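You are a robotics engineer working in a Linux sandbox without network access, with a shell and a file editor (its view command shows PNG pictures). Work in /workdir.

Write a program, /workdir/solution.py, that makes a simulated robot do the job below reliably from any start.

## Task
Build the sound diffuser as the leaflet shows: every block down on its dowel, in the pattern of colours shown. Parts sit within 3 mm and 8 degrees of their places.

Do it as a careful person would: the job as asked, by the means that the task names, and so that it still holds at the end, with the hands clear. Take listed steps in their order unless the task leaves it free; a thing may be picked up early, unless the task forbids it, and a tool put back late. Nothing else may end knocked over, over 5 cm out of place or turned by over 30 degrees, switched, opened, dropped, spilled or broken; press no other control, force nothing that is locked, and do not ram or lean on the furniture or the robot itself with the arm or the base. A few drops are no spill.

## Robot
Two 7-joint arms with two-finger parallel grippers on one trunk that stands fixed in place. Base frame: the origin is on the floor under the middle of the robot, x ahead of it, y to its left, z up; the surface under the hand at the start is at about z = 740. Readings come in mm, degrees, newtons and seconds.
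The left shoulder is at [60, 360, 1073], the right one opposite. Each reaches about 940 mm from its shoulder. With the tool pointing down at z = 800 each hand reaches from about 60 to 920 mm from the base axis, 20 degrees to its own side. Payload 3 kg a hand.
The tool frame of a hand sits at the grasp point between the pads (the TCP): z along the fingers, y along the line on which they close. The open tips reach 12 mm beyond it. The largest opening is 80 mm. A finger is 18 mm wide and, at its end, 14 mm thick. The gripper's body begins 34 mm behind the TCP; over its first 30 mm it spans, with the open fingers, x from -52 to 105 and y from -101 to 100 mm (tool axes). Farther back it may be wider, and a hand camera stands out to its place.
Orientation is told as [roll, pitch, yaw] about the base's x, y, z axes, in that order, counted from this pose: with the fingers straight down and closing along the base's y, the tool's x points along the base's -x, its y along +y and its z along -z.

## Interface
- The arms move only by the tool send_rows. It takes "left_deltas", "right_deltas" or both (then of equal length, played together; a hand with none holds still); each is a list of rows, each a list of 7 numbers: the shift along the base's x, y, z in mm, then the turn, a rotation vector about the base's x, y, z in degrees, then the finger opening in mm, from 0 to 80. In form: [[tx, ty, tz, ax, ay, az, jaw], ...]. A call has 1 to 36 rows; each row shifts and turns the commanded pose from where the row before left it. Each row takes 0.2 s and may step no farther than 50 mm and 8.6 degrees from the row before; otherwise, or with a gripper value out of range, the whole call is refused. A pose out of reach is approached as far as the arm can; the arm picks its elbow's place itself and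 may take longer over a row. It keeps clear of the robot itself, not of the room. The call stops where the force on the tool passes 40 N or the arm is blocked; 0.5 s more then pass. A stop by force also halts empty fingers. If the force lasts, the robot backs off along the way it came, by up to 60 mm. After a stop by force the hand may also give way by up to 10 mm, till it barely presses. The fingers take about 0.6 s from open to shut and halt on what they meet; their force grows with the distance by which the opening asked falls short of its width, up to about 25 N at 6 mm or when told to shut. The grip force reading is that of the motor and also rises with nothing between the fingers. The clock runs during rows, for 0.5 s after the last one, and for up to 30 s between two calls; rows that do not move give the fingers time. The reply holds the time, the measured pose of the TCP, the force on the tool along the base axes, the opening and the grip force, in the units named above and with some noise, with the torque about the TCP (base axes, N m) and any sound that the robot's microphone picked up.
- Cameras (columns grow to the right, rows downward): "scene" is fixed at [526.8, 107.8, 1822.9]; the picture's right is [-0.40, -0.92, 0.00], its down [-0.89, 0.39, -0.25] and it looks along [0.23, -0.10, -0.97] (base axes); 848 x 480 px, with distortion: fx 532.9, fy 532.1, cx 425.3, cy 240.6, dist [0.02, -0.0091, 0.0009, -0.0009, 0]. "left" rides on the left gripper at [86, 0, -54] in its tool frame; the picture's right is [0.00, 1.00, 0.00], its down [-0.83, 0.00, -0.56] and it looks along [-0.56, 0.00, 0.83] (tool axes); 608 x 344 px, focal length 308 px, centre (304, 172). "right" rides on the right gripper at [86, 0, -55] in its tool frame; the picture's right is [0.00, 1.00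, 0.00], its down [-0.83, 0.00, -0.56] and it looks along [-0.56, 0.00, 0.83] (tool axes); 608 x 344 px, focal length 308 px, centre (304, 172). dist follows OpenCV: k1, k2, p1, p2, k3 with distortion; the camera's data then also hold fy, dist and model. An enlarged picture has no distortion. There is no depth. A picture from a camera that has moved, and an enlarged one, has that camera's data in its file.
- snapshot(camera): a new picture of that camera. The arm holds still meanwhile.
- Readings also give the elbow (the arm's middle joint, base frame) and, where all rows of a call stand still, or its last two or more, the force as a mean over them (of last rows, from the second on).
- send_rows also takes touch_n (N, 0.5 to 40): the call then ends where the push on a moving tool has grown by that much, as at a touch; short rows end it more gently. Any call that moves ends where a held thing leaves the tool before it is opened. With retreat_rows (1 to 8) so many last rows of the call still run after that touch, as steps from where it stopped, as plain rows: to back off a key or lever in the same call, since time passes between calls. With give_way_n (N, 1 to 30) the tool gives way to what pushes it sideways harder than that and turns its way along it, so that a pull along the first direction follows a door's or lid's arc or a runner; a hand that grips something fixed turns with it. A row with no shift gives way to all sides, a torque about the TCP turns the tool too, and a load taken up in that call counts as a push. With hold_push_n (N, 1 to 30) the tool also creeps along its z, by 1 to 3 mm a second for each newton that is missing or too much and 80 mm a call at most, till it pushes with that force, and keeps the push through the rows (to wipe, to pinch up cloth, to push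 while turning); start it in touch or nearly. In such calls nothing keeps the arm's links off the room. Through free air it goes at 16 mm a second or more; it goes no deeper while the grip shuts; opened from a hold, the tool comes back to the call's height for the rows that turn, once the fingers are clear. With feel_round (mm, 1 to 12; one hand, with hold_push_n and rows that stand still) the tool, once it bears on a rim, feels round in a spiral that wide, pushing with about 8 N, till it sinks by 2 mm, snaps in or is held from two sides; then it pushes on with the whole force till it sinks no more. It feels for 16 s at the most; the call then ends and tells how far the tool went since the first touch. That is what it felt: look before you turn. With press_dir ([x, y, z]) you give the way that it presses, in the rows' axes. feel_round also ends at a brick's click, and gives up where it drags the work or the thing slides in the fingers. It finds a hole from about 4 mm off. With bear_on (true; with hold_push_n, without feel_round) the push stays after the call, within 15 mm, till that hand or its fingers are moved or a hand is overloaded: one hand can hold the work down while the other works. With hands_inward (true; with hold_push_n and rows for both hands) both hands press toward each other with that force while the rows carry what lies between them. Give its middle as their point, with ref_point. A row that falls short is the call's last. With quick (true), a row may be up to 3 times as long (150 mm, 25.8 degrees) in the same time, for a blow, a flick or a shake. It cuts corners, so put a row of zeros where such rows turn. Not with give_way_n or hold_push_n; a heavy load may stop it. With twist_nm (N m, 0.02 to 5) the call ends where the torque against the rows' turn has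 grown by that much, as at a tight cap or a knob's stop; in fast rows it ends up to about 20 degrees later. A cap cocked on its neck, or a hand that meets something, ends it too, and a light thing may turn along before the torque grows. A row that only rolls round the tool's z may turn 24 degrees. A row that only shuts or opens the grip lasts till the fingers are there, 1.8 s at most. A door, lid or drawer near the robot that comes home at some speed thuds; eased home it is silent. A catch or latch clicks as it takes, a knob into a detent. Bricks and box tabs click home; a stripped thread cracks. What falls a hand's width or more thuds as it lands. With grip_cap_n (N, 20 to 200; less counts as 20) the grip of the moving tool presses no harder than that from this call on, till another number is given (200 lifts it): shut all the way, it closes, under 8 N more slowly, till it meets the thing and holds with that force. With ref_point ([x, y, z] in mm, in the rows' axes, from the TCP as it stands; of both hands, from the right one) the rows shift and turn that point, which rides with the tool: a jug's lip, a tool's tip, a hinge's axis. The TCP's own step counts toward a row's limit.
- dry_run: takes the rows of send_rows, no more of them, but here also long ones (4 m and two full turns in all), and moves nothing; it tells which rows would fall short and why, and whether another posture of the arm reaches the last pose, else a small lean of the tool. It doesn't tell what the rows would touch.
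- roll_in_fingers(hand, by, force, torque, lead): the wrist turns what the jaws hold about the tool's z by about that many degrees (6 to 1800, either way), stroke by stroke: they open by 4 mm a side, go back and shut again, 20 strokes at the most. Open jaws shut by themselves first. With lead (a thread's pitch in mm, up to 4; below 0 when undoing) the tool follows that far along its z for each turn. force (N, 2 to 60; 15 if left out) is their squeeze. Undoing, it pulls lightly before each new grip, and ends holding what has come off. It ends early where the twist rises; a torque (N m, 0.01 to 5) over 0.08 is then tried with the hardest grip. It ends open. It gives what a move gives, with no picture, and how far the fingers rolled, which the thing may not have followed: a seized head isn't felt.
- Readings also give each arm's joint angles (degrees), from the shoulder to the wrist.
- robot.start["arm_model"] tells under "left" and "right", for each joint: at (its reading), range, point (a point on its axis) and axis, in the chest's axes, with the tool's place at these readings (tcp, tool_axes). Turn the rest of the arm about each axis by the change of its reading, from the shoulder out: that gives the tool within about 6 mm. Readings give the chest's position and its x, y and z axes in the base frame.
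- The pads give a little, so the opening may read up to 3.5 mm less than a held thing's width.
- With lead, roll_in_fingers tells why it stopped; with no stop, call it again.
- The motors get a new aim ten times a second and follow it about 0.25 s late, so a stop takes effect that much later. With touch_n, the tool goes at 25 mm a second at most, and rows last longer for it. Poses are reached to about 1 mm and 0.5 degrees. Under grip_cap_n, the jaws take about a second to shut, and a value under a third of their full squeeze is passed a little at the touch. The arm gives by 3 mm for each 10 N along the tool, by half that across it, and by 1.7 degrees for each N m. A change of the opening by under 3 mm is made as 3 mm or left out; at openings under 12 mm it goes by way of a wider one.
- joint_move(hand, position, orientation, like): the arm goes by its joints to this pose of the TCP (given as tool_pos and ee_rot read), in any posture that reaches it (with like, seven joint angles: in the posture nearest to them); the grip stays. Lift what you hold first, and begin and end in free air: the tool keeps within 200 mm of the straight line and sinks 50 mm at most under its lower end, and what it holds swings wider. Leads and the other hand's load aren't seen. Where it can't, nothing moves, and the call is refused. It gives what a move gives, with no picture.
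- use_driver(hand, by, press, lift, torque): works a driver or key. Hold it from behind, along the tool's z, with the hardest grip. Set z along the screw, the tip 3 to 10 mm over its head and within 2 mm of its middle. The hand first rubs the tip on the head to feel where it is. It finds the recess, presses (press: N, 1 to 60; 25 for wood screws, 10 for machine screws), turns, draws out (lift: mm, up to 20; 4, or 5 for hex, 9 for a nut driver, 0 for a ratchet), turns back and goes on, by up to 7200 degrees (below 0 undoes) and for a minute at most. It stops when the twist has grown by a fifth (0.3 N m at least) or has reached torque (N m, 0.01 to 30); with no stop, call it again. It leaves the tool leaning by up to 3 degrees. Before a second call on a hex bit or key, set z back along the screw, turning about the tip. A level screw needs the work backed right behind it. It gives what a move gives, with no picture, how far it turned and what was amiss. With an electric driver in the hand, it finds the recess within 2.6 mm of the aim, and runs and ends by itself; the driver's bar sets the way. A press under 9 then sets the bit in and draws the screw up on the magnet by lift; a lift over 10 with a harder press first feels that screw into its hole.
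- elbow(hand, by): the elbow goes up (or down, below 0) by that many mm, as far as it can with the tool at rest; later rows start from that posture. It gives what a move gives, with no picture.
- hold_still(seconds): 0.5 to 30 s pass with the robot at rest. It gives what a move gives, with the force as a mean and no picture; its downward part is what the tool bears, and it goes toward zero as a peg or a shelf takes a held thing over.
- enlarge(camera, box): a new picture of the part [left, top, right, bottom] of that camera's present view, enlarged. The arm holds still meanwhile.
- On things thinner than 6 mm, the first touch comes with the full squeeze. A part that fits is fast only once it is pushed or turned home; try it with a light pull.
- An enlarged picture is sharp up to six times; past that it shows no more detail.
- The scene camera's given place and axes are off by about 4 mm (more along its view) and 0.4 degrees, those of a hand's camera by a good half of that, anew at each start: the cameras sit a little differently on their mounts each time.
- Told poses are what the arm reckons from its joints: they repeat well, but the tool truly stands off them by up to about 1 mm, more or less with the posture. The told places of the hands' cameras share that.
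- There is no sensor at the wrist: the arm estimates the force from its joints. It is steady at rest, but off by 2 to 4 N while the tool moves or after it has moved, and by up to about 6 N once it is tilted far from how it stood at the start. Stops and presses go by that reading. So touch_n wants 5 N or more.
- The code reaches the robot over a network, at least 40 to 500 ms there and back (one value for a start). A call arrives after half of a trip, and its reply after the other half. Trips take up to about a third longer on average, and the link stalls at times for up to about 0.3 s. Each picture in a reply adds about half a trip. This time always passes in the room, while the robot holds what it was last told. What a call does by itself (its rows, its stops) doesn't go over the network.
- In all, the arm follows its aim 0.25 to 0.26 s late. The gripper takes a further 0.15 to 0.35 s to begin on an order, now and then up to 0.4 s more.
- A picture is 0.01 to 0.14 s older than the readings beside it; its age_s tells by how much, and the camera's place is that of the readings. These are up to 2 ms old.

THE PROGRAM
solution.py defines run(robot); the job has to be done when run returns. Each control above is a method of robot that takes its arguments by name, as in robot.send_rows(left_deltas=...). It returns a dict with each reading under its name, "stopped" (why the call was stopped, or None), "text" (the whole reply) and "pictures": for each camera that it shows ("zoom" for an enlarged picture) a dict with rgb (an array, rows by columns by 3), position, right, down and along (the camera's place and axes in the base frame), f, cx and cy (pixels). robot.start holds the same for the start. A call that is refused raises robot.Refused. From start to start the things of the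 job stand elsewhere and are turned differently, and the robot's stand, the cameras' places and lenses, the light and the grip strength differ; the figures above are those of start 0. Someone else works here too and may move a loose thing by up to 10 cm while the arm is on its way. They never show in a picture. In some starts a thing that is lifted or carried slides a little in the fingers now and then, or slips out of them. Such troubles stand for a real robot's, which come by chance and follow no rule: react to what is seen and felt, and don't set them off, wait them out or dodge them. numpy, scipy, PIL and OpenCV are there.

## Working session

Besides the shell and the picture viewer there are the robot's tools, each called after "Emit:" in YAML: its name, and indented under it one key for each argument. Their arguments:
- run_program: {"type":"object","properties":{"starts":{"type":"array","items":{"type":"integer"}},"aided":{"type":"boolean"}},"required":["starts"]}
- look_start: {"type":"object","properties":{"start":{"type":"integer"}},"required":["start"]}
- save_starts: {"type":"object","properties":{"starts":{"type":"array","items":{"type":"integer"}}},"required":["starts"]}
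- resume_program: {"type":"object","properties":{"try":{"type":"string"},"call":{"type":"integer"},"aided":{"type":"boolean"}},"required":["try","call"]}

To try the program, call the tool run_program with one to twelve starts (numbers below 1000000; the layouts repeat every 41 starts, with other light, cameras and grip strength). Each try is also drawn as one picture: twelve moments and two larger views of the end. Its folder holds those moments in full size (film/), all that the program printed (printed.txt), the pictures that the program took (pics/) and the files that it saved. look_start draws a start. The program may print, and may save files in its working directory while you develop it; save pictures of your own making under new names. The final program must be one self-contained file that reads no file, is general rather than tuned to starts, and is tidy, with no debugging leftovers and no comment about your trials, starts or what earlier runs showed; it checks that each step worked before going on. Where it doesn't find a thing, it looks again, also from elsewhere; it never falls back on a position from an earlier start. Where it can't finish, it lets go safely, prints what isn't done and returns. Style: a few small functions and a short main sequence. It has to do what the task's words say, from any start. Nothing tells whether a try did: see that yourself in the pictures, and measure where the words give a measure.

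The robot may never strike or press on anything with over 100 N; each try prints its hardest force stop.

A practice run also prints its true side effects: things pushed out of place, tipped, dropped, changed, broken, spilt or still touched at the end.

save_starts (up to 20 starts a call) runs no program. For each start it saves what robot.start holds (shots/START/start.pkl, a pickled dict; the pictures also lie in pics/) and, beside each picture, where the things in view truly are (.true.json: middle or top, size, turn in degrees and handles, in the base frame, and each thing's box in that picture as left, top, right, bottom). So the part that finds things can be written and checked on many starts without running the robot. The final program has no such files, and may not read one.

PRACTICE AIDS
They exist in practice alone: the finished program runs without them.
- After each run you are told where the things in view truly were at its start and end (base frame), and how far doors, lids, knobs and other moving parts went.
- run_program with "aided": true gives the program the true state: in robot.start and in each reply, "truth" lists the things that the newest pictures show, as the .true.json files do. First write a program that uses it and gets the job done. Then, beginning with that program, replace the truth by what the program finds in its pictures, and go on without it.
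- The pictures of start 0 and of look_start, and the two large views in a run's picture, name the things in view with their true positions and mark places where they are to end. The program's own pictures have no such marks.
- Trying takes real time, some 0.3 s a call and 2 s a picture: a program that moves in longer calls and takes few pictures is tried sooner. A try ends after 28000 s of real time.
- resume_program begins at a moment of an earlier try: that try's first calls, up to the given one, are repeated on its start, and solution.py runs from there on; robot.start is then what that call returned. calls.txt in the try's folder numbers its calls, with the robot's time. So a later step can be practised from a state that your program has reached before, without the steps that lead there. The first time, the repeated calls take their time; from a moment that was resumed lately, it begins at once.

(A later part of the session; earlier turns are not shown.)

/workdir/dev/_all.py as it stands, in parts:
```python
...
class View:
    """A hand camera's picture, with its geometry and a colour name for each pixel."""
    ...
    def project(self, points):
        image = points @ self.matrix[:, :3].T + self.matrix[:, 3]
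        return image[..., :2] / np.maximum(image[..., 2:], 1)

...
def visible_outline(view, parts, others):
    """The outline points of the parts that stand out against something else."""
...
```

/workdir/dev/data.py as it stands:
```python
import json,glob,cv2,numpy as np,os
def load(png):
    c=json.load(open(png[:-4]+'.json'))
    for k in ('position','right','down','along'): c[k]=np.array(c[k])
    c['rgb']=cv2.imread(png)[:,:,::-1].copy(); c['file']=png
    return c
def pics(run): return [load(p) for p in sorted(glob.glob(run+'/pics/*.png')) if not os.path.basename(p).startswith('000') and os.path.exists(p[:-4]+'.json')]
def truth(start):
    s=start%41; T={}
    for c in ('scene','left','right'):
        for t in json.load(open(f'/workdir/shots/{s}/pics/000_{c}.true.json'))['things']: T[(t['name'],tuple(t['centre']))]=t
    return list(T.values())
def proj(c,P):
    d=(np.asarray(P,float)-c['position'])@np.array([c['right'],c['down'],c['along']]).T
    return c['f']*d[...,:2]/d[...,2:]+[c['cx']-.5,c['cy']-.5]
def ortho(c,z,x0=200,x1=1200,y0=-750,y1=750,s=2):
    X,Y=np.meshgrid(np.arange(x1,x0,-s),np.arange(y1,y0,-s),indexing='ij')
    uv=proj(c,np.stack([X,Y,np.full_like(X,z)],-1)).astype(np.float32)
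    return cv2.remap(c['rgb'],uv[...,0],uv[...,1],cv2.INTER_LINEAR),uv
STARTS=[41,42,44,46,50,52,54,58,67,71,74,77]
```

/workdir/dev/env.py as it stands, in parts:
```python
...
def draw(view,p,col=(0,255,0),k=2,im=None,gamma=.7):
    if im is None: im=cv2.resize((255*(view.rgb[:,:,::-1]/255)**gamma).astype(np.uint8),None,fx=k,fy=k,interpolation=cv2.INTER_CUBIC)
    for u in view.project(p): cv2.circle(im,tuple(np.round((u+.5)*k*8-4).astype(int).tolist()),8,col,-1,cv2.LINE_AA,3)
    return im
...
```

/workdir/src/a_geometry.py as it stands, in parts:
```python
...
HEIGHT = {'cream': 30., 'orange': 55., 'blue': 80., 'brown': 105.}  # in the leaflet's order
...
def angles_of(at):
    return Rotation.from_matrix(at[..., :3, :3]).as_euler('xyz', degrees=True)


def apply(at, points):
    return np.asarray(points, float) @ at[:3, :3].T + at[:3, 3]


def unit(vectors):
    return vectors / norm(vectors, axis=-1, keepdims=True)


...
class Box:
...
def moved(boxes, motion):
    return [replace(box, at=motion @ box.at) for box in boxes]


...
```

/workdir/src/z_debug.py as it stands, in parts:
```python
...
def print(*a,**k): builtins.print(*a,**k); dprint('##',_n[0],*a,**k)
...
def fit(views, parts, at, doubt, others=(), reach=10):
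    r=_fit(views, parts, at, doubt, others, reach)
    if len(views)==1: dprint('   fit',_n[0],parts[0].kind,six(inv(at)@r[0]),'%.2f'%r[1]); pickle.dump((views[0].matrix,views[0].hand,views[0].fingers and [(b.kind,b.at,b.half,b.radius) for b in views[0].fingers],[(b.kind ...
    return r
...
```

Emit:
run_program:
  starts: [0,1,2,3]

```text
start 0: the program ran to its end; ended at 596 s after 249 calls; force stops 0; side effects: none; picture: runs/011_start0/film.png
truly, at the start (base frame, mm): diffuser frame middle [785.0, -47.0, 755.0], turned 50.0 degrees; cream block middle [645.0, 359.0, 763.0], turned -20.0 degrees; orange block middle [550.0, -440.0, 767.0], turned 143.0 degrees; cream block middle [469.0, 136.0, 755.0], turned 16.0 degrees; blue block middle [822.0, 376.0, 788.0], turned -165.0 degrees; brown block middle [899.0, 347.0, 800.0], turned 105.0 degrees; orange block middle [743.0, -259.0, 775.0], turned -21.0 degrees; orange block middle [755.0, 317.0, 775.0], turned -86.0 degrees; brown block middle [858.0, -365.0, 800.0], turned -88.0 degrees; blue block middle [868.0, -266.0, 788.0], turned 91.0 degrees; cream block middle [492.0, -255.0, 755.0], turned -92.0 degrees; orange block middle [813.0, 299.0, 775.0], turned -87.0 degrees; blue block middle [760.0, -449.0, 788.0], turned -86.0 degrees; blue block middle [790.0, 237.0, 788.0], turned 43.0 degrees; cream block middle [539.0, 122.0, 755.0], turned 69.0 degrees; brown block middle [828.0, -427.0, 800.0], turned 162.0 degrees
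truly, at the end (base frame, mm): diffuser frame middle [634.0, -45.0, 755.0], turned 50.0 degrees; cream block middle [677.0, 53.0, 770.0], turned -41.0 degrees; orange block middle [635.0, -126.0, 782.0], turned 141.0 degrees; cream block middle [656.0, -37.0, 770.0], turned -39.0 degrees; blue block middle [822.0, 376.0, 788.0], turned -165.0 degrees; brown block middle [899.0, 347.0, 800.0], turned 105.0 degrees; orange block middle [695.0, -241.0, 778.0], turned 6.0 degrees; orange block middle [755.0, 317.0, 775.0], turned -86.0 degrees; brown block middle [858.0, -365.0, 800.0], turned -88.0 degrees; blue block middle [868.0, -266.0, 788.0], turned 91.0 degrees; cream block middle [609.0, -158.0, 770.0], turned -129.0 degrees; orange block middle [813.0, 299.0, 775.0], turned -87.0 degrees; blue block middle [760.0, -449.0, 788.0], turned -86.0 degrees; blue block middle [790.0, 237.0, 788.0], turned 43.0 degrees; cream block middle [572.0, -74.0, 770.0], turned -39.0 degrees; brown block middle [828.0, -427.0, 800.0], turned 162.0 degrees
Setback: the right arm stopped in row 11 (right hand): the held thing left the tool; the commanded pose is now the measured one.
Setback: a orange block is not where it was.
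Setback: a orange block is not where it was.
Setback: not every block was found.
Setback: a orange block is not where it was.
Setback: a orange block is not where it was.
empty [(0, 0), (0, 2), (0, 3), (0, 4), (1, 0), (1, 1), (1, 2), (1, 4), (1, 5), (2, 3), (2, 4), (2, 5)]
max left elbow y 366.0

start 1: the program ran to its end; ended at 1518 s after 707 calls; force stops 0; side effects: none; picture: runs/011_start1/film.png
truly, at the start (base frame, mm): diffuser frame middle [675.0, 38.0, 755.0], turned -15.0 degrees; cream block middle [564.0, 274.0, 763.0], turned -113.0 degrees; orange block middle [562.0, -349.0, 775.0], turned -94.0 degrees; cream block middle [439.0, 323.0, 755.0], turned -55.0 degrees; blue block middle [750.0, 438.0, 788.0], turned -79.0 degrees; brown block middle [728.0, 369.0, 800.0], turned -34.0 degrees; orange block middle [698.0, -186.0, 775.0], turned -108.0 degrees; orange block middle [660.0, 346.0, 775.0], turned -172.0 degrees; brown block middle [657.0, -269.0, 800.0], turned 94.0 degrees; blue block middle [758.0, -181.0, 788.0], turned -90.0 degrees; cream block middle [537.0, -196.0, 763.0], turned -157.0 degrees; orange block middle [684.0, 456.0, 775.0], turned -114.0 degrees; blue block middle [630.0, -367.0, 788.0], turned 144.0 degrees; blue block middle [677.0, 277.0, 788.0], turned 146.0 degrees; cream block middle [566.0, 360.0, 763.0], turned 126.0 degrees; brown block middle [720.0, -366.0, 800.0], turned 102.0 degrees
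truly, at the end (base frame, mm): diffuser frame middle [618.0, 41.0, 755.0], turned -15.0 degrees; cream block middle [635.0, 24.0, 770.0], turned 165.0 degrees; orange block middle [704.0, -37.0, 782.0], turned -15.0 degrees; cream block middle [566.0, 85.0, 770.0], turned -103.0 degrees; blue block middle [526.0, 96.0, 795.0], turned -105.0 degrees; brown block middle [606.0, 75.0, 807.0], turned -106.0 degrees; orange block middle [674.0, 13.0, 782.0], turned 76.0 degrees; orange block middle [645.0, 64.0, 782.0], turned -105.0 degrees; brown block middle [664.0, -26.0, 807.0], turned -16.0 degrees; blue block middle [624.0, -16.0, 795.0], turned -105.0 degrees; cream block middle [725.0, 42.0, 770.0], turned -105.0 degrees; orange block middle [515.0, 56.0, 782.0], turned 166.0 degrees; blue block middle [714.0, 3.0, 795.0], turned -105.0 degrees; blue block middle [595.0, 35.0, 795.0], turned 165.0 degrees; cream block middle [504.0, 16.0, 770.0], turned 75.0 degrees; brown block middle [721.0, -365.0, 800.0], turned 99.0 degrees
Setback: a orange block would not go down on its dowel.
Setback: a orange block would not go down on its dowel.
Setback: a orange block would not go down on its dowel.
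Setback: a brown block would not go down on its dowel.
Setback: a brown block would not go down on its dowel.
Setback: a brown block would not go down on its dowel.
empty [(1, 1)]
max left elbow y 443.1

start 2: the program ran to its end; ended at 833 s after 338 calls; force stops 0; side effects: none; picture: runs/011_start2/film.png
truly, at the start (base frame, mm): diffuser frame middle [771.0, 23.0, 755.0], turned -78.0 degrees; cream block middle [506.0, 205.0, 755.0], turned 171.0 degrees; orange block middle [444.0, -311.0, 767.0], turned 123.0 degrees; cream block middle [612.0, 251.0, 763.0], turned -99.0 degrees; blue block middle [808.0, 419.0, 788.0], turned -81.0 degrees; brown block middle [838.0, 349.0, 800.0], turned -161.0 degrees; orange block middle [684.0, -225.0, 775.0], turned 51.0 degrees; orange block middle [710.0, 335.0, 775.0], turned -83.0 degrees; brown block middle [822.0, -337.0, 800.0], turned 84.0 degrees; blue block middle [827.0, -254.0, 788.0], turned 70.0 degrees; cream block middle [459.0, -120.0, 755.0], turned -163.0 degrees; orange block middle [737.0, 401.0, 775.0], turned 179.0 degrees; blue block middle [714.0, -409.0, 788.0], turned 131.0 degrees; blue block middle [726.0, 250.0, 788.0], turned 165.0 degrees; cream block middle [465.0, 335.0, 755.0], turned -27.0 degrees; brown block middle [839.0, -412.0, 800.0], turned -74.0 degrees
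truly, at the end (base frame, mm): diffuser frame middle [635.0, 24.0, 755.0], turned -79.0 degrees; cream block middle [627.0, 1.0, 770.0], turned 101.0 degrees; orange block middle [603.0, -87.0, 782.0], turned -168.0 degrees; cream block middle [579.0, 33.0, 770.0], turned -168.0 degrees; blue block middle [808.0, 419.0, 788.0], turned -81.0 degrees; brown block middle [838.0, 349.0, 800.0], turned -161.0 degrees; orange block middle [636.0, -39.0, 782.0], turned 11.0 degrees; orange block middle [603.0, 122.0, 782.0], turned -169.0 degrees; brown block middle [822.0, -337.0, 800.0], turned 84.0 degrees; blue block middle [827.0, -254.0, 788.0], turned 70.0 degrees; cream block middle [651.0, 90.0, 770.0], turned -169.0 degrees; orange block middle [668.0, 9.0, 782.0], turned -169.0 degrees; blue block middle [587.0, -7.0, 795.0], turned -169.0 degrees; blue block middle [643.0, 130.0, 795.0], turned -169.0 degrees; cream block middle [562.0, 114.0, 770.0], turned -79.0 degrees; brown block middle [839.0, -412.0, 800.0], turned -74.0 degrees
Setback: a blue block is not where it was.
Setback: a blue block is not where it was.
Setback: a blue block is not where it was.
Setback: a blue block is not where it was.
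Setback: a blue block is not where it was.
Setback: a blue block is not where it was.
empty [(0, 2), (0, 4), (1, 1), (1, 2), (1, 5), (2, 4)]
max left elbow y 414.1

start 3: the program ran to its end; ended at 941 s after 426 calls; force stops 0; side effects: none; picture: runs/011_start3/film.png
truly, at the start (base frame, mm): diffuser frame middle [786.0, 65.0, 755.0], turned 68.0 degrees; cream block middle [650.0, 456.0, 763.0], turned -132.0 degrees; orange block middle [646.0, -344.0, 775.0], turned -101.0 degrees; cream block middle [553.0, 268.0, 755.0], turned -55.0 degrees; blue block middle [834.0, 454.0, 788.0], turned 166.0 degrees; brown block middle [868.0, 387.0, 800.0], turned -120.0 degrees; orange block middle [825.0, -167.0, 775.0], turned -97.0 degrees; orange block middle [772.0, 396.0, 775.0], turned -73.0 degrees; brown block middle [867.0, -366.0, 800.0], turned 73.0 degrees; blue block middle [885.0, -203.0, 788.0], turned -150.0 degrees; cream block middle [699.0, -181.0, 763.0], turned 178.0 degrees; orange block middle [760.0, 469.0, 775.0], turned -98.0 degrees; blue block middle [721.0, -348.0, 788.0], turned 176.0 degrees; blue block middle [731.0, 283.0, 788.0], turned 124.0 degrees; cream block middle [656.0, 344.0, 763.0], turned 155.0 degrees; brown block middle [783.0, -374.0, 800.0], turned -29.0 degrees
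truly, at the end (base frame, mm): diffuser frame middle [607.0, 67.0, 755.0], turned 67.0 degrees; cream block middle [620.0, 173.0, 770.0], turned -113.0 degrees; orange block middle [632.0, -11.0, 782.0], turned -22.0 degrees; cream block middle [556.0, 21.0, 770.0], turned 158.0 degrees; blue block middle [834.0, 454.0, 788.0], turned 166.0 degrees; brown block middle [868.0, 387.0, 800.0], turned -120.0 degrees; orange block middle [825.0, -167.0, 775.0], turned -97.0 degrees; orange block middle [782.0, 400.0, 775.0], turned -70.0 degrees; brown block middle [867.0, -366.0, 800.0], turned 73.0 degrees; blue block middle [885.0, -203.0, 788.0], turned -150.0 degrees; cream block middle [616.0, -49.0, 770.0], turned -112.0 degrees; orange block middle [695.0, 141.0, 782.0], turned -113.0 degrees; blue block middle [721.0, -348.0, 788.0], turned 176.0 degrees; blue block middle [731.0, 283.0, 788.0], turned 124.0 degrees; cream block middle [626.0, 81.0, 770.0], turned 67.0 degrees; brown block middle [783.0, -374.0, 800.0], turned -29.0 degrees
Setback: a cream block is not where it was.
Setback: a cream block is not where it was.
Setback: a orange block would not go down on its dowel.
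Setback: a orange block would not go down on its dowel.
Setback: a orange block would not go down on its dowel.
Setback: a orange block would not go down on its dowel.
empty [(0, 0), (0, 2), (0, 3), (0, 4), (1, 0), (1, 1), (1, 2), (1, 4), (1, 5), (2, 3), (2, 4)]
max left elbow y 478.0
```

```bash
cd /workdir && sed -n '/^PLAN 1[0-9][0-9] right orange \[ 72/,$p' runs/011_start0/log.txt | cut -c1-200 | head -60; echo; grep -n "" runs/011_start0/calls.txt | sed -n '140,160p' | cut -c1-200
```

```text
140:140 304.3 s send_rows
141:141 304.6 s snapshot
142:142 310.5 s send_rows
143:143 312.7 s send_rows
144:144 313.0 s snapshot
145:145 315.3 s send_rows
146:146 315.6 s snapshot
147:147 321.5 s send_rows
148:148 321.8 s snapshot
149:149 324.3 s send_rows
150:150 324.6 s snapshot
151:151 340.9 s send_rows
152:152 341.2 s snapshot
153:153 345.7 s send_rows
154:154 346.1 s snapshot
155:155 347.4 s send_rows
156:156 349.6 s send_rows
157:157 353.0 s send_rows
158:158 355.1 s send_rows
159:159 355.4 s snapshot
160:160 357.7 s send_rows
```

```bash
cd /workdir && grep -B14 -m2 "##" runs/011_start1/log.txt | cut -c1-200 | head -60; grep -B4 "##" runs/011_start2/log.txt | cut -c1-200 | head -24; grep -B4 "##" runs/011_start3/log.txt | cut -c1-200 | head -12
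```

```text
  mv 135 l t276 [ 514.7   54.8  817.    -0.1    3.1 -104.7] err [-0.4 -0.1 15.2 -0.  -0.2 -0.1] F [2.2, 0.1, 2.7] w 39.6 stopped in row 12 (left hand): the force on the tool changed by as muc ["stoppe
   fit 137 orange [ 0.02  0.01  0.07 -0.01  0.08  0.09] 0.85
   fit 137 floor [-0.11 -0.1   0.06  0.08  0.03 -0.  ] 0.73
  mv 139 l t283 [ 515.3   54.7  817.     0.1    3.4 -104.7] err [ 0.3 -0.1 15.4  0.2  0.1  0. ] F [2.7, 0.8, 3.4] w 39.6 stopped in row 13 (left hand): the force on the tool changed by as muc ["stoppe
   fit 141 orange [-0.    0.01  0.01  0.   -0.   -0.02] 0.86
   fit 141 floor [ 0.12  0.11  0.14  0.06 -0.04 -0.02] 0.84
  mv 143 l t289 [ 515.4   54.8  817.     0.1    3.4 -104.7] err [ 0.3 -0.1 15.4  0.1  0.1  0. ] F [2.1, -0.5, 2.5] w 39.6 stopped in row 12 (left hand): the force on the tool changed by as muc ["stopp
   fit 145 orange [ 0.01 -0.03 -0.07  0.03 -0.08 -0.01] 0.86
   fit 145 floor [-0.03  0.08  0.22 -0.03 -0.02  0.01] 0.79
  mv 147 l t296 [ 514.3   55.1  816.9   -0.3    3.  -104.7] err [-0.8  0.1 15.2 -0.3 -0.4 -0. ] F [1.2, 0.5, 2.4] w 39.6 stopped in row 12 (left hand): the force on the tool changed by as muc ["stoppe
   fit 150 orange [ 0.25 -0.12 -0.09 -0.21 -0.05  0.1 ] 1.00
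  mv 151 l t308 [683.9 454.7 806.1   0.    0.  -21.3] err [-0.  -0.4  0.3 -0.1 -0.   0.1] F [0.4, -0.7, 1.6] w 39.6  
  mv 152 l t310 [684.1 455.3 793.6   0.    0.  -21.3] err [ 0.2  0.2  2.3 -0.1 -0.   0.1] F [-2.0, -0.2, 9.3] w 39.6  
  mv 154 l t313 [683.8 455.  825.8   0.    0.  -21.3] err [-0.2 -0.3 -2.8  0.   0.   0. ] F [1.9, 0.6, 1.8] w 44.4  
## 154 Setback: a orange block would not go down on its dowel.
--
  mv 198 l t409 [ 515.2   55.9  817.     0.6    3.6 -105.2] err [-0.   0.5 15.2  0.1 -0.1 -0.4] F [3.7, -0.4, 2.6] w 39.6 stopped in row 12 (left hand): the force on the tool changed by as muc ["stopp
   fit 200 orange [ 0.03 -0.    0.05  0.01  0.1  -0.01] 0.86
   fit 200 floor [ 0.16 -0.1   0.16 -0.04  0.01 -0.01] 0.80
  mv 202 l t416 [ 516.3   55.8  817.3    0.6    3.6 -104.7] err [ 0.9  0.5 15.7  0.1  0.   0.1] F [1.7, 0.7, 1.9] w 39.6 stopped in row 13 (left hand): the force on the tool changed by as muc ["stoppe
   fit 204 orange [0.01 0.   0.04 0.03 0.03 0.02] 0.88
   fit 204 floor [-0.1  -0.11  0.31  0.04  0.02 -0.04] 0.81
  mv 206 l t422 [ 515.7   55.5  817.2    0.5    3.5 -104.7] err [ 0.4  0.2 15.4  0.1 -0.1  0.2] F [2.4, -1.1, 3.1] w 39.6 stopped in row 13 (left hand): the force on the tool changed by as muc ["stopp
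   fit 208 orange [-0.01 -0.01 -0.07  0.01 -0.06 -0.08] 0.87
   fit 208 floor [-0.11  0.16  0.18  0.08 -0.04  0.03] 0.81
  mv 210 l t429 [ 515.4   55.8  817.     0.5    3.6 -105.2] err [ 0.2  0.5 15.4  0.  -0.1 -0.4] F [0.8, 0.0, 2.2] w 39.6 stopped in row 11 (left hand): the force on the tool changed by as muc ["stoppe
   fit 213 orange [ 0.37  0.01 -0.1  -0.09 -0.08  0.22] 0.99
  mv 214 l t441 [683.2 453.5 806.1   0.2   0.1 -21.7] err [ 0.  -0.3  0.3 -0.4 -0.2  0.3] F [1.1, -1.2, 2.2] w 39.6  
  mv 215 l t443 [683.2 454.1 793.9   0.7   0.3 -22.2] err [ 0.   0.3  2.6  0.1  0.  -0.2] F [-0.4, -0.6, 7.6] w 39.6  
  mv 217 l t446 [683.2 453.9 826.    0.8   0.3 -22.2] err [-0.1 -0.3 -2.9  0.   0.   0. ] F [2.0, -0.3, 3.6] w 44.4  
## 217 Setback: a orange block would not go down on its dowel.
PLAN 191 left blue [725. 251. 788.] -> (0, 0) [642. 131. 795.] grip [ 0. 31.  0.] score 14.1 elbow 387.9
   fit 193 blue [-0.18 -0.71  0.    0.    0.   -0.32] 0.54
  mv 194 l t446 [724.3 250.2 859.   -0.1   0.1 -15.3] err [-0.4 -0.2  0.  -0.1  0.1  0.2] F [0.5, -0.3, 0.5] w 50.2  
   fit 195 blue [-0.08 -0.36  0.    0.    0.    0.08] 0.46
## 195 Setback: a blue block is not where it was.
--
  mv 242 r t563 [586.6  -6.9 826.3   0.1  -0.4 101.4] err [ 0.9  0.   1.6 -0.2 -0.1 -0.2] F [-0.7, 0.3, 7.8] w 39.6  
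  mv 244 r t566 [586.1  -7.8 858.3   0.   -0.3 101.4] err [-0.4 -0.9 -2.9  0.   0.   0. ] F [-1.3, -0.8, 0.4] w 44.8  
PLAN 244 left blue [808. 420. 788.] -> (1, 2) [618.  42. 795.] grip [ 0. 31.  0.] score 13.7 elbow 387.9
   fit 247 blue [-0.71 -0.88  0.    0.    0.   -0.04] 0.66
## 247 Setback: a blue block is not where it was.
--
br 0.73 [ 821 -338]; br 0.58 [ 837 -413]; br 0.88 [838 350]; br 0.80 [807 252]; bl 0.91 [808 420]; bl 0.68 [ 825 -255]; PULL [622.28  22.44 740.     0.     0.   -78.54] [0 0 0] []
PLAN 266 left blue [808. 420. 788.] -> (1, 2) [618.  43. 795.] grip [ 0. 31.  0.] score 13.7 elbow 398.0
  mv 267 r t631 [ 601.2 -388.  1051.7    0.1    0.2   -0.1] err [ 1.2  0.8  1.7  0.1  0.2 -0.1] F [-0.2, -0.6, 1.8] w 79.6  
   fit 269 blue [-0.31  0.07  0.    0.    0.    0.36] 0.72
## 269 Setback: a blue block is not where it was.
--
br 0.63 [ 838 -411]; br 0.73 [ 821 -337]; br 0.77 [807 252]; br 0.93 [837 350]; br 0.28 [ 531 -657]; bl 0.91 [807 420]; bl 0.79 [ 827 -253]; PULL [622.49  22.56 740.     0.     0.   -78.66] [0 0 0] []
PLAN 288 left blue [807. 420. 788.] -> (1, 2) [618.  43. 795.] grip [ 0. 31.  0.] score 13.7 elbow 401.1
  mv 289 r t693 [ 599.1 -390.4 1051.2    0.1   -0.2   -0.4] err [-0.9 -0.9  1.2  0.1 -0.2 -0.4] F [-1.1, 0.5, 0.4] w 79.6  
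   fit 291 blue [-0.46  0.16  0.    0.    0.    0.41] 0.82
## 291 Setback: a blue block is not where it was.
  mv 302 l t723 [ 600.7  412.  1048.8    0.     0.2    0.2] err [ 0.7  1.5 -1.2  0.   0.2  0.2] F [0.0, -0.6, 1.6] w 79.6  
PLAN 65 right cream [ 699. -180.  763.] -> (2, 0) [615. -49. 771.] grip [0. 9. 0.] score 10.2 elbow 411.1
   fit 68 cream [ 0.09 -0.87  0.    0.    0.    0.11] 0.97
  mv 69 r t146 [ 699.1 -180.7  811.8    0.2   -0.3   -1.2] err [ 0.1  0.2 -0.2  0.2 -0.3  0.3] F [-0.4, -1.2, 0.8] w 50.0  
   fit 70 cream [-4.09 -1.55  0.    0.    0.   -0.77] 0.07
## 70 Setback: a cream block is not where it was.
--
PLAN 104 left cream [553. 269. 755.] -> (0, 1) [556.  20. 769.] grip [0. 9. 0.] score 9.9 elbow 411.1
   fit 107 cream [0.89 0.18 0.   0.   0.   1.24] 0.71
  mv 108 l t235 [ 553.7  269.4  804.4    0.1   -0.1 -144.1] err [ 0.2 -0.3  0.4  0.1 -0.1  0. ] F [0.8, -1.5, 0.4] w 49.7  
   fit 109 cream [ 0.08 -0.02  0.    0.    0.   -1.  ] 0.46
## 109 Setback: a cream block is not where it was.
--
```

```bash
cd /workdir && grep -n "PLAN\|##" runs/011_start0/log.txt | cut -c1-200 | tail -14; grep -B8 -A6 -m1 "## .*left the tool" runs/011_start0/log.txt | cut -c1-330; cat dev/env.py; ls runs/011_start0/pics | head
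```

```text
61:PLAN 108 right orange [ 550. -442.  768.] -> (2, 1) [ 634. -127.  783.] grip [ 0.  18.5  0. ] score 14.4 elbow 366.0
71:PLAN 122 right orange [ 743. -260.  776.] -> (1, 0) [ 576. -132.  783.] grip [ 0.  18.5  0. ] score 13.9 elbow 366.0
77:## 129 Setback: the right arm stopped in row 11 (right hand): the held thing left the tool; the commanded pose is now the measured one.
80:PLAN 150 right orange [ 693. -244.  776.] -> (1, 0) [ 578. -133.  782.] grip [ 0.  18.5  0. ] score 14.1 elbow 366.0
85:## 154 Setback: a orange block is not where it was.
89:PLAN 174 right orange [ 694. -244.  776.] -> (1, 0) [ 578. -133.  782.] grip [ 0.  18.5  0. ] score 14.1 elbow 366.0
93:## 178 Setback: a orange block is not where it was.
95:br 0.69 [ 854 -365]; br 0.74 [899 348]; br 0.59 [ 825 -427]; br 0.68 [887 230]; bl 0.54 [ 759 -449]; bl 0.65 [822 375]; bl 0.60 [ 868 -267]; bl 0.68 [790 238]; or 0.69 [755 318]; or 0.30 [ 694 -244
99:PLAN 218 right orange [ 693. -244.  776.] -> (1, 0) [ 578. -133.  782.] grip [ 0.  18.5  0. ] score 14.1 elbow 366.0
103:## 222 Setback: a orange block is not where it was.
105:PLAN 242 right orange [ 694. -244.  776.] -> (1, 0) [ 578. -133.  782.] grip [ 0.  18.5  0. ] score 14.1 elbow 366.0
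110:## 246 Setback: a orange block is not where it was.
111:## 249 empty [(0, 0), (0, 2), (0, 3), (0, 4), (1, 0), (1, 1), (1, 2), (1, 4), (1, 5), (2, 3), (2, 4), (2, 5)]
112:## 249 max left elbow y 366.0
   fit 118 floor [-0.41  0.38 -0.09  0.01  0.13  0.16] 0.77
  mv 120 r t266 [ 635.3 -126.2  801.4    0.3    0.    50.6] err [ 0.4 -0.   1.9 -0.2 -0.1 -0.1] F [0.0, -0.8, 3.5] w 39.6  
PLAN 122 right orange [ 743. -260.  776.] -> (1, 0) [ 576. -132.  783.] grip [ 0.  18.5  0. ] score 13.9 elbow 366.0
   fit 124 orange [ 0.65  0.13  0.    0.    0.   -5.07] 0.93
  mv 125 r t276 [ 743.4 -259.7  834.8    0.2   -0.3  -20.4] err [ 0.2  0.5  0.8  0.2 -0.3  0.4] F [0.6, -0.6, 0.8] w 49.6  
   fit 126 orange [-0.71  0.56  0.    0.    0.   -0.39] 0.72
  mv 127 r t280 [ 742.9 -259.6  793.3   -0.3    0.3  -21.4] err [ 0.4  0.  -0.7 -0.3  0.3 -0.2] F [0.4, -0.8, -0.6] w 49.6  
  mv 129 r t285 [ 684.2 -228.9  931.7   -0.4   -0.1   17.9] err [ 108.2  -97.     1.2   -0.1   -0.2 -122.1] F [2.7, -2.2, -1.0] w 0.0 stopped in row 11 (right hand): the held thing left the tool; the comm ['heard: thud', 'stopped in row 11 (right hand): the held thing left the tool; the commanded pose is now the measured one']
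## 129 Setback: the right arm stopped in row 11 (right hand): the held thing left the tool; the commanded pose is now the measured one.
  mv 138 l t302 [ 709.1  261.1 1153.7    0.2   33.8  179.8] err [-0.9 -0.6 -1.3  0.2 -0.2 -0.2] F [-0.8, -1.0, 1.8] w 79.8  
br 0.72 [ 856 -366]; br 0.74 [899 348]; br 0.65 [ 825 -428]; br 0.70 [887 230]; bl 0.60 [ 760 -450]; bl 0.68 [ 865 -267]; bl 0.65 [822 375]; bl 0.72 [790 238]; or 0.70 [755 318]; or 0.44 [ 693 -244]; or 0.48 [ 723 -368]; or 0.72 [813 300]; PULL [643.89 -53.6  740.     0.     0.    50.25] [0 0 0] []
PLAN 150 right orange [ 693. -244.  776.] -> (1, 0) [ 578. -133.  782.] grip [ 0.  18.5  0. ] score 14.1 elbow 366.0
  mv 151 r t341 [ 692.9 -245.4  899.8   -0.3    0.2   98.6] err [-0.5 -1.2 -0.8 -0.3  0.2 -0.2] F [1.6, -1.7, 0.2] w 49.9  
   fit 152 orange [ 0.67  3.45  0.    0.    0.   -3.23] 0.52
  mv 153 r t346 [ 694.  -240.5  833.8    0.     0.1   95.9] err [-0.1  0.2 -0.2  0.   0.1  0.3] F [0.9, -0.4, 1.3] w 49.9  
import glob,sys,pickle,time
sys.path.insert(0,'/workdir/dev')
exec(compile(''.join(open(f).read() for f in sorted(glob.glob('/workdir/src/[a-y]_*.py'))),'/workdir/dev/_all.py','exec'))
open('/workdir/dev/_all.py','w').write(''.join(open(f).read() for f in sorted(glob.glob('/workdir/src/[a-y]_*.py'))))
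from data import load,pics,truth
np.set_printoptions(precision=2,suppress=True,linewidth=200)
def mount_of(s,side):
    d=pickle.load(open(f'/workdir/shots/{s}/start.pkl','rb'))
    return inv(pose(d[side+'_tool_pos'],d[side+'_ee_rot']))@camera_pose(d['pictures'][side]),d['pictures'][side]
def draw(view,p,col=(0,255,0),k=2,im=None,gamma=.7):
    if im is None: im=cv2.resize((255*(view.rgb[:,:,::-1]/255)**gamma).astype(np.uint8),None,fx=k,fy=k,interpolation=cv2.INTER_CUBIC)
    for u in view.project(p): cv2.circle(im,tuple(np.round((u+.5)*k*8-4).astype(int).tolist()),8,col,-1,cv2.LINE_AA,3)
    return im
import re,os
def run_mount(run,side):
    c=load(f'{run}/pics/000_{side}.png'); return c
def start_hand(run,side):
    s=int(run.rsplit('start',1)[1])
    return None
def views_of(run,n=6):
    """views of a recorded run, the hand pose guessed from the nominal mount"""
    nominal=pose((-85.68,0,54.31),(145.78,0,90)); P=pics(run); out=[]; fix={}; grey={}
    for c in P[:n]:
        side='left' if 'left' in c['file'] else 'right'
        if side not in fix:
            fix[side]=true_mount(c,nominal); grey[side]=table_grey(c['rgb'])
        hand=camera_pose(c)@inv(nominal); out.append(View(c,hand@fix[side],hand,80,grey[side])); out[-1].pic=c
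    return out
RUNS=sorted(glob.glob('/workdir/runs/009_*'))
def start_of(run): return int(run.rsplit('start',1)[1])
000_left.json
000_left.png
000_right.json
000_right.png
000_scene.json
000_scene.png
005_left.json
005_left.png
006_left.json
006_left.png
```

```bash
cd /workdir && ls runs/011_start0/pics | grep png | tr '\n' ' '; cat dev/mont.py; cat dev/data.py
```

```text
000_left.png 000_right.png 000_scene.png 005_left.png 006_left.png 008_left.png 011_left.png 013_left.png 018_right.png 019_right.png 022_right.png 025_right.png 027_right.png 031_right.png 032_zoom.png 035_right.png 038_right.png 046_right.png 049_right.png 052_right.png 057_right.png 060_right.png 067_right.png 070_right.png 075_right.png 077_right.png 086_left.png 088_left.png 093_left.png 096_left.png 104_right.png 107_right.png 112_right.png 114_right.png 121_right.png 123_right.png 128_right.png 130_right.png 137_right.png 139_right.png 144_right.png 146_right.png 153_right.png 156_right.png 166_left.png 168_left.png 170_left.png 172_left.png 176_right.png 178_right.png 180_right.png 182_right.png 185_right.png 187_right.png 192_left.png 194_left.png 197_left.png 199_left.png 202_right.png 204_right.png 207_right.png 209_right.png 212_right.png 214_right.png 219_left.png 221_left.png 224_left.png 226_left.png 229_right.png 231_right.png 233_right.png 236_right.png 241_left.png 244_left.png 246_left.png 248_left.png 251_right.png 253_right.png 256_right.png 258_right.png 260_right.png 262_right.png 268_left.png 270_left.png 272_left.png 274_left.png 277_right.png 280_right.png 282_right.png 284_right.png 286_right.png 289_right.png import cv2,sys,numpy as np
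def mont(files,cols,out,scale=1):
    ims=[cv2.imread(f) for f in files]
    ims=[cv2.resize(i,None,fx=scale,fy=scale,interpolation=cv2.INTER_AREA if scale<1 else cv2.INTER_CUBIC) for i in ims]
    h=max(i.shape[0] for i in ims);w=max(i.shape[1] for i in ims)
    rows=(len(ims)+cols-1)//cols
    M=np.zeros((rows*h,cols*w,3),np.uint8)
    for k,i in enumerate(ims):
        M[k//cols*h:k//cols*h+i.shape[0],k%cols*w:k%cols*w+i.shape[1]]=i
    cv2.imwrite(out,M)
if __name__=='__main__':
    mont(sys.argv[4:],int(sys.argv[2]),sys.argv[1],float(sys.argv[3]))
import json,glob,cv2,numpy as np,os
def load(png):
    c=json.load(open(png[:-4]+'.json'))
    for k in ('position','right','down','along'): c[k]=np.array(c[k])
    c['rgb']=cv2.imread(png)[:,:,::-1].copy(); c['file']=png
    return c
def pics(run): return [load(p) for p in sorted(glob.glob(run+'/pics/*.png')) if not os.path.basename(p).startswith('000') and os.path.exists(p[:-4]+'.json')]
def truth(start):
    s=start%41; T={}
    for c in ('scene','left','right'):
        for t in json.load(open(f'/workdir/shots/{s}/pics/000_{c}.true.json'))['things']: T[(t['name'],tuple(t['centre']))]=t
    return list(T.values())
def proj(c,P):
    d=(np.asarray(P,float)-c['position'])@np.array([c['right'],c['down'],c['along']]).T
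    return c['f']*d[...,:2]/d[...,2:]+[c['cx']-.5,c['cy']-.5]
def ortho(c,z,x0=200,x1=1200,y0=-750,y1=750,s=2):
    X,Y=np.meshgrid(np.arange(x1,x0,-s),np.arange(y1,y0,-s),indexing='ij')
    uv=proj(c,np.stack([X,Y,np.full_like(X,z)],-1)).astype(np.float32)
    return cv2.remap(c['rgb'],uv[...,0],uv[...,1],cv2.INTER_LINEAR),uv
STARTS=[41,42,44,46,50,52,54,58,67,71,74,77]
```

```bash
cd /workdir && P=runs/011_start0/pics; python3 dev/mont.py view/a.png 2 1 $P/185_right.png $P/187_right.png $P/182_right.png $P/180_right.png
```

```text
(no output)
```

View /workdir/view/a.png

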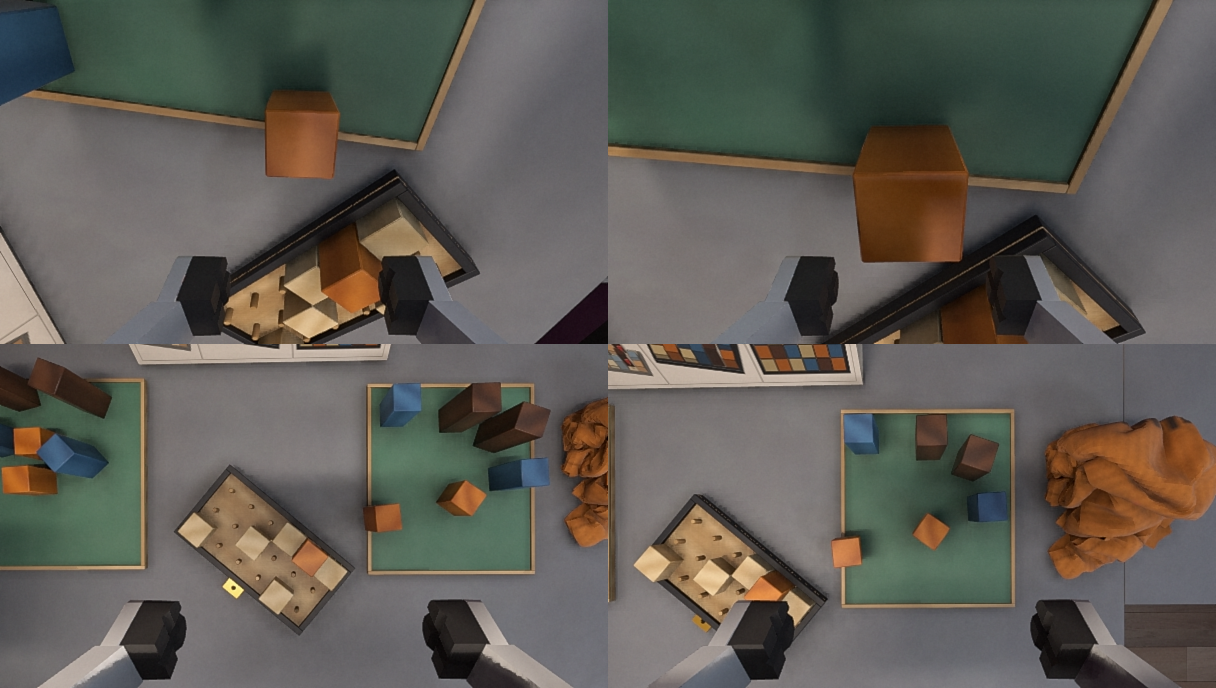

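```bash
cd /workdir && cat >> dev/env.py <<'E'
def call_pics(run):
    calls=[int(l.split()[0]) for l in open(run+'/calls.txt') if l.split()[-1] in('snapshot','enlarge') and l.split()[0].isdigit()]
    files=[p for p in sorted(glob.glob(run+'/pics/*.png'),key=lambda p:int(os.path.basename(p).split('_')[0])) if not os.path.basename(p).startswith('000') and os.path.exists(p[:-4]+'.json')]
    return dict(zip(calls,files))
_cp={}
def load_fit(run,n,kind):
    if run not in _cp: _cp[run]=call_pics(run)
    matrix,hand,fingers,parts,at,doubt,others,reach,grey=pickle.load(open(f'{run}/fit_{n:03d}_{kind}.pkl','rb'))
    c=load(_cp[run][n]); f=c['f']
    lens=np.array([[f,0,c['cx']-.5],[0,f,c['cy']-.5],[0,0,1]]); cam=inv(np.vstack([inv(lens)@matrix,[0,0,0,1]]))
    fingers=[Box(*b) for b in fingers]
    opening=2*(abs((inv(hand)@fingers[0].at)[1,3])-7)
    v=View(c,cam,hand,opening,grey); v.pic=c; v.cam=cam; v.opening=opening
    return v,[Box(*b) for b in parts],at,doubt,[Box(*b) for b in others],reach
def six(m): return np.r_[m[:3,3], angles_of(m)]
E
grep -n "PLAN\|##" runs/011_start1/log.txt | cut -c1-150 | head -14; awk '/^PLAN 1[01][0-9] left orange/,/mv 12[0-9]/' runs/011_start1/log.txt | cut -c1-150 | head -20; head -3 runs/011_start1/calls.txt
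```

```text
12:PLAN 36 left cream [439. 323. 755.] -> (0, 1) [563.  84. 770.] grip [0. 9. 0.] score 10.4 elbow 375.8
23:PLAN 51 left cream [564. 359. 763.] -> (2, 0) [503.  15. 771.] grip [0. 9. 0.] score 10.2 elbow 375.8
33:PLAN 65 right cream [ 353. -244.  755.] -> (2, 2) [584.  -6. 770.] grip [0. 9. 0.] score 10.2 elbow 375.8
44:PLAN 80 left cream [564. 272. 763.] -> (1, 3) [633.  24. 770.] grip [0. 9. 0.] score 10.2 elbow 375.9
55:PLAN 95 right cream [ 536. -197.  763.] -> (0, 5) [724.  43. 770.] grip [0. 9. 0.] score 9.1 elbow 375.9
66:PLAN 110 left orange [684. 455. 776.] -> (1, 0) [514.  53. 782.] grip [ 0.  18.5  0. ] score 14.1 elbow 376.0
98:## 154 Setback: a orange block would not go down on its dowel.
102:PLAN 173 left orange [684. 454. 776.] -> (1, 0) [513.  54. 782.] grip [ 0.  18.5  0. ] score 14.1 elbow 406.2
135:## 217 Setback: a orange block would not go down on its dowel.
138:PLAN 236 left orange [684. 454. 776.] -> (1, 0) [513.  54. 782.] grip [ 0.  18.5  0. ] score 14.1 elbow 421.9
171:## 280 Setback: a orange block would not go down on its dowel.
174:PLAN 299 left orange [684. 453. 776.] -> (1, 0) [513.  54. 782.] grip [ 0.  18.5  0. ] score 14.1 elbow 432.0
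191:PLAN 322 right orange [ 563. -350.  776.] -> (2, 5) [704. -37. 783.] grip [ 0.  18.5  0. ] score 13.9 elbow 443.1
201:PLAN 337 right orange [ 784. -353.  776.] -> (2, 1) [544.   6. 782.] grip [ 0.  24.5 12. ] score 3.1 elbow 443.1
PLAN 110 left orange [684. 455. 776.] -> (1, 0) [514.  53. 782.] grip [ 0.  18.5  0. ] score 14.1 elbow 376.0
   fit 113 orange [-0.12  1.03  0.    0.    0.   -2.72] 0.86
  mv 114 l t240 [683.7 456.6 834.7  -0.1   0.  -24.4] err [-0.   0.4  0.7 -0.1  0.  -0.1] F [0.9, 0.8, 2.4] w 49.5  
   fit 115 orange [-0.18  0.06  0.    0.    0.   -0.3 ] 0.90
  mv 116 l t243 [683.8 456.  793.5  -0.1   0.  -24.4] err [ 0.3 -0.3 -0.5 -0.1  0.   0.2] F [1.3, -0.4, 3.2] w 49.5  
   fit 119 orange [ 0.74 -0.05 -1.41  0.06 -1.5   0.2 ] 0.87
   fit 119 floor [ 1.1   0.72  0.5  -0.13  0.07 -0.36] 0.85
   fit 121 orange [-0.39  0.1  -1.66 -0.17 -2.1   0.11] 0.85
   fit 121 floor [-0.08 -0.06  0.28 -0.17  0.08 -0.07] 0.83
  mv 123 l t257 [ 515.8   55.1  817.     0.1    3.3 -104.7] err [ 0.7  0.3 15.4  0.1  0.1 -0.1] F [3.0, -1.9, 3.0] w 39.6 stopped in row 13 (left hand
1 1.4 s send_rows
2 3.6 s send_rows
3 4.8 s hold_still
```

```bash
cd /workdir && cat > dev/t_held.py <<'E'
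exec(open('/workdir/dev/env.py').read())
run=sys.argv[1]; ims=[]
for n,kind in zip(sys.argv[2::2],sys.argv[3::2]):
    v,parts,at,doubt,others,reach=load_fit(run,int(n),kind)
    r,s=fit([v],parts,at,doubt,others,reach)
    print(n,six(inv(at)@r),s)
    p,_=visible_outline(v,moved(parts,at),others); im=draw(v,p,(0,0,255),k=2)
    p,_=visible_outline(v,moved(parts,r),others); im=draw(v,p,(0,255,0),k=2,im=im)
    c=v.project(moved(parts,r)[0].centre)*2; x=int(np.clip(c[0]-300,0,1216-600)); ims.append(im[:,x:x+600])
cv2.imwrite('/workdir/view/a.png',np.hstack(ims))
E
python3 dev/t_held.py runs/011_start1 119 orange 121 orange
```

```text
119 [ 0.74 -0.05 -1.41  0.06 -1.5   0.2 ] 0.8666666666666667
121 [-0.39  0.1  -1.66 -0.17 -2.1   0.11] 0.8504672897196262
```

View /workdir/view/a.png

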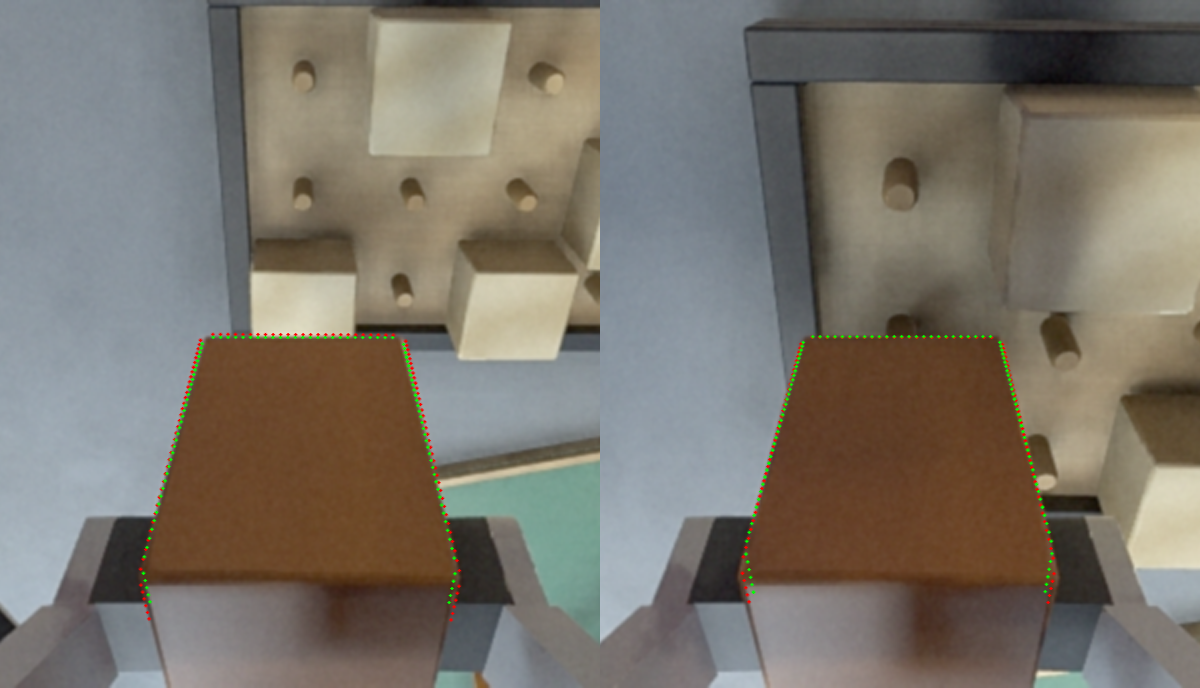

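```bash
cd /workdir && cat > dev/t_hold.py <<'E'
exec(open('/workdir/dev/env.py').read())
def cases(runs):
    for run in runs:
        txt=open(run+'/log.txt').read()
        for chunk in txt.split('PLAN ')[1:]:
            chunk=chunk.split('##')[0]
            fits=[(int(n),k) for n,k in re.findall(r'fit (\d+) (cream|orange|blue|brown)',chunk)]
            held=[]
            for n,k in fits:
                d=pickle.load(open(f'{run}/fit_{n:03d}_{k}.pkl','rb'))
                if d[5][1]<1: held.append((n,k))
            if held: yield run,held[:2]
if __name__=='__main__':
    C=[]
    for run,held in cases(sorted(glob.glob('/workdir/runs/01[01]_*'))):
        L=[load_fit(run,n,k) for n,k in held]
        C.append((run,held,[(l[0].pic,l[0].cam,l[0].hand,l[0].opening,l[0].grey) for l in L],[(b.kind,b.at,b.half,b.radius) for b in L[0][1]]))
    pickle.dump(C,open('/workdir/dev/held.pkl','wb')); print(len(C))
E
python3 dev/t_hold.py
cat > dev/t_hold2.py <<'E'
exec(open('/workdir/dev/env.py').read())
C=pickle.load(open('/workdir/dev/held.pkl','rb'))
def edge_linear(view, points, normals, reach):
    pixels = view.project(points)
    along = unit(view.project(points + .1 * np.cross(normals, unit(points - view.eye))) - pixels)
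    across = along[:, ::-1] * (1, -1)
    line = pixels[:, None] + np.arange(-reach - 1, reach + 1.1, .5)[:, None] * across[:, None]
    colours = sum(cv2.remap(view.lin, (line + t * along[:, None]).astype(np.float32), None,
                            cv2.INTER_LINEAR, borderMode=cv2.BORDER_REPLICATE) for t in (-2, 0, 2))/3
    level=cv2.blur(colours,(13,1),borderType=cv2.BORDER_REPLICATE)[:,2:-2]+OFF
    d=(colours[:, 4:] - colours[:, :-4])/level/G
    return across, norm(2*d-d.mean(2,keepdims=True), axis=2)
def edge_global(view, points, normals, reach):
    pixels = view.project(points)
    along = unit(view.project(points + .1 * np.cross(normals, unit(points - view.eye))) - pixels)
    across = along[:, ::-1] * (1, -1)
    line = pixels[:, None] + np.arange(-reach - 1, reach + 1.1, .5)[:, None] * across[:, None]
    colours = sum(cv2.remap(view.lin, (line + t * along[:, None]).astype(np.float32), None,
                            cv2.INTER_LINEAR, borderMode=cv2.BORDER_REPLICATE) for t in (-2, 0, 2))/3
    d=(colours[:, 4:] - colours[:, :-4])/(colours.mean(1,keepdims=True)+OFF)/G
    return across, norm(2*d-d.mean(2,keepdims=True), axis=2)
old=edge_profiles
for name,fn,G in (('log',old,1),('lin',edge_global,1),('gamma2',edge_global,2.)):
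    edge_profiles=fn; R=[]; OFF=25 if G==1 else 8
    for run,held,vs,parts in C:
        b=Box(*parts[0])
        for a in vs:
            v=View(*a); v.lin=cv2.GaussianBlur((255*(a[0]['rgb']/255)**G).astype(np.float32),(0,0),.7)
            at,s=fit([v],moved([b],inv(b.at)),v.hand@b.at,(3,1,3,1,3,1),reach=20)
            e=inv(v.hand@b.at)@at
            bottom=apply(e,(0,0,-b.half[2]))+(0,0,b.half[2])
            R.append((list(HEIGHT).index(b.kind),*bottom,*angles_of(e),s))
    R=np.array(R); print(name)
    for k in range(4):
        r=R[R[:,0]==k,1:]; m=np.median(r,0); print(' ',list(HEIGHT)[k],len(r),m,1.48*np.median(abs(r-m),0))
E
python3 dev/t_hold2.py
```

```text
63
log
  cream 50 [ 0.27  0.08  0.11 -0.11 -1.19 -0.13  0.93] [0.89 0.51 0.63 0.35 0.46 0.37 0.08]
  orange 50 [ 1.13 -0.02 -0.89  0.03 -0.35  0.13  0.86] [1.94 0.56 0.96 0.48 1.04 0.33 0.05]
  blue 12 [ 0.04  0.27 -0.4   0.08  0.05  0.27  0.85] [0.24 0.74 0.26 0.25 0.11 0.32 0.08]
  brown 13 [ 1.   -0.43 -5.32 -0.15 -1.01  0.1   0.9 ] [0.97 0.61 1.11 0.22 0.19 0.61 0.04]
lin
  cream 50 [ 0.36  0.2   0.02 -0.06 -1.15 -0.05  0.91] [0.82 0.45 0.59 0.31 0.47 0.38 0.08]
  orange 50 [ 1.   -0.06 -0.64 -0.05 -0.5   0.12  0.89] [1.33 0.47 0.58 0.33 0.64 0.32 0.07]
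  blue 12 [ 0.04  0.27 -0.48 -0.04 -0.05  0.2   0.89] [0.54 0.35 0.28 0.23 0.26 0.3  0.09]
  brown 13 [ 0.33 -0.46 -1.87 -0.27 -0.23  0.17  0.82] [0.43 0.74 0.96 0.41 0.12 0.62 0.05]
gamma2
  cream 50 [ 0.39  0.16 -0.15 -0.02 -1.02  0.01  0.9 ] [0.74 0.47 0.55 0.32 0.44 0.39 0.08]
  orange 50 [ 0.75 -0.   -0.33 -0.02 -0.47  0.09  0.92] [0.98 0.54 0.46 0.34 0.34 0.32 0.06]
  blue 12 [ 0.18  0.16 -0.56  0.02 -0.13  0.24  0.9 ] [0.47 0.55 0.56 0.2  0.24 0.33 0.07]
  brown 13 [-0.2  -0.51 -1.22 -0.33 -0.25  0.26  0.87] [0.35 0.71 0.28 0.22 0.14 0.32 0.07]
```

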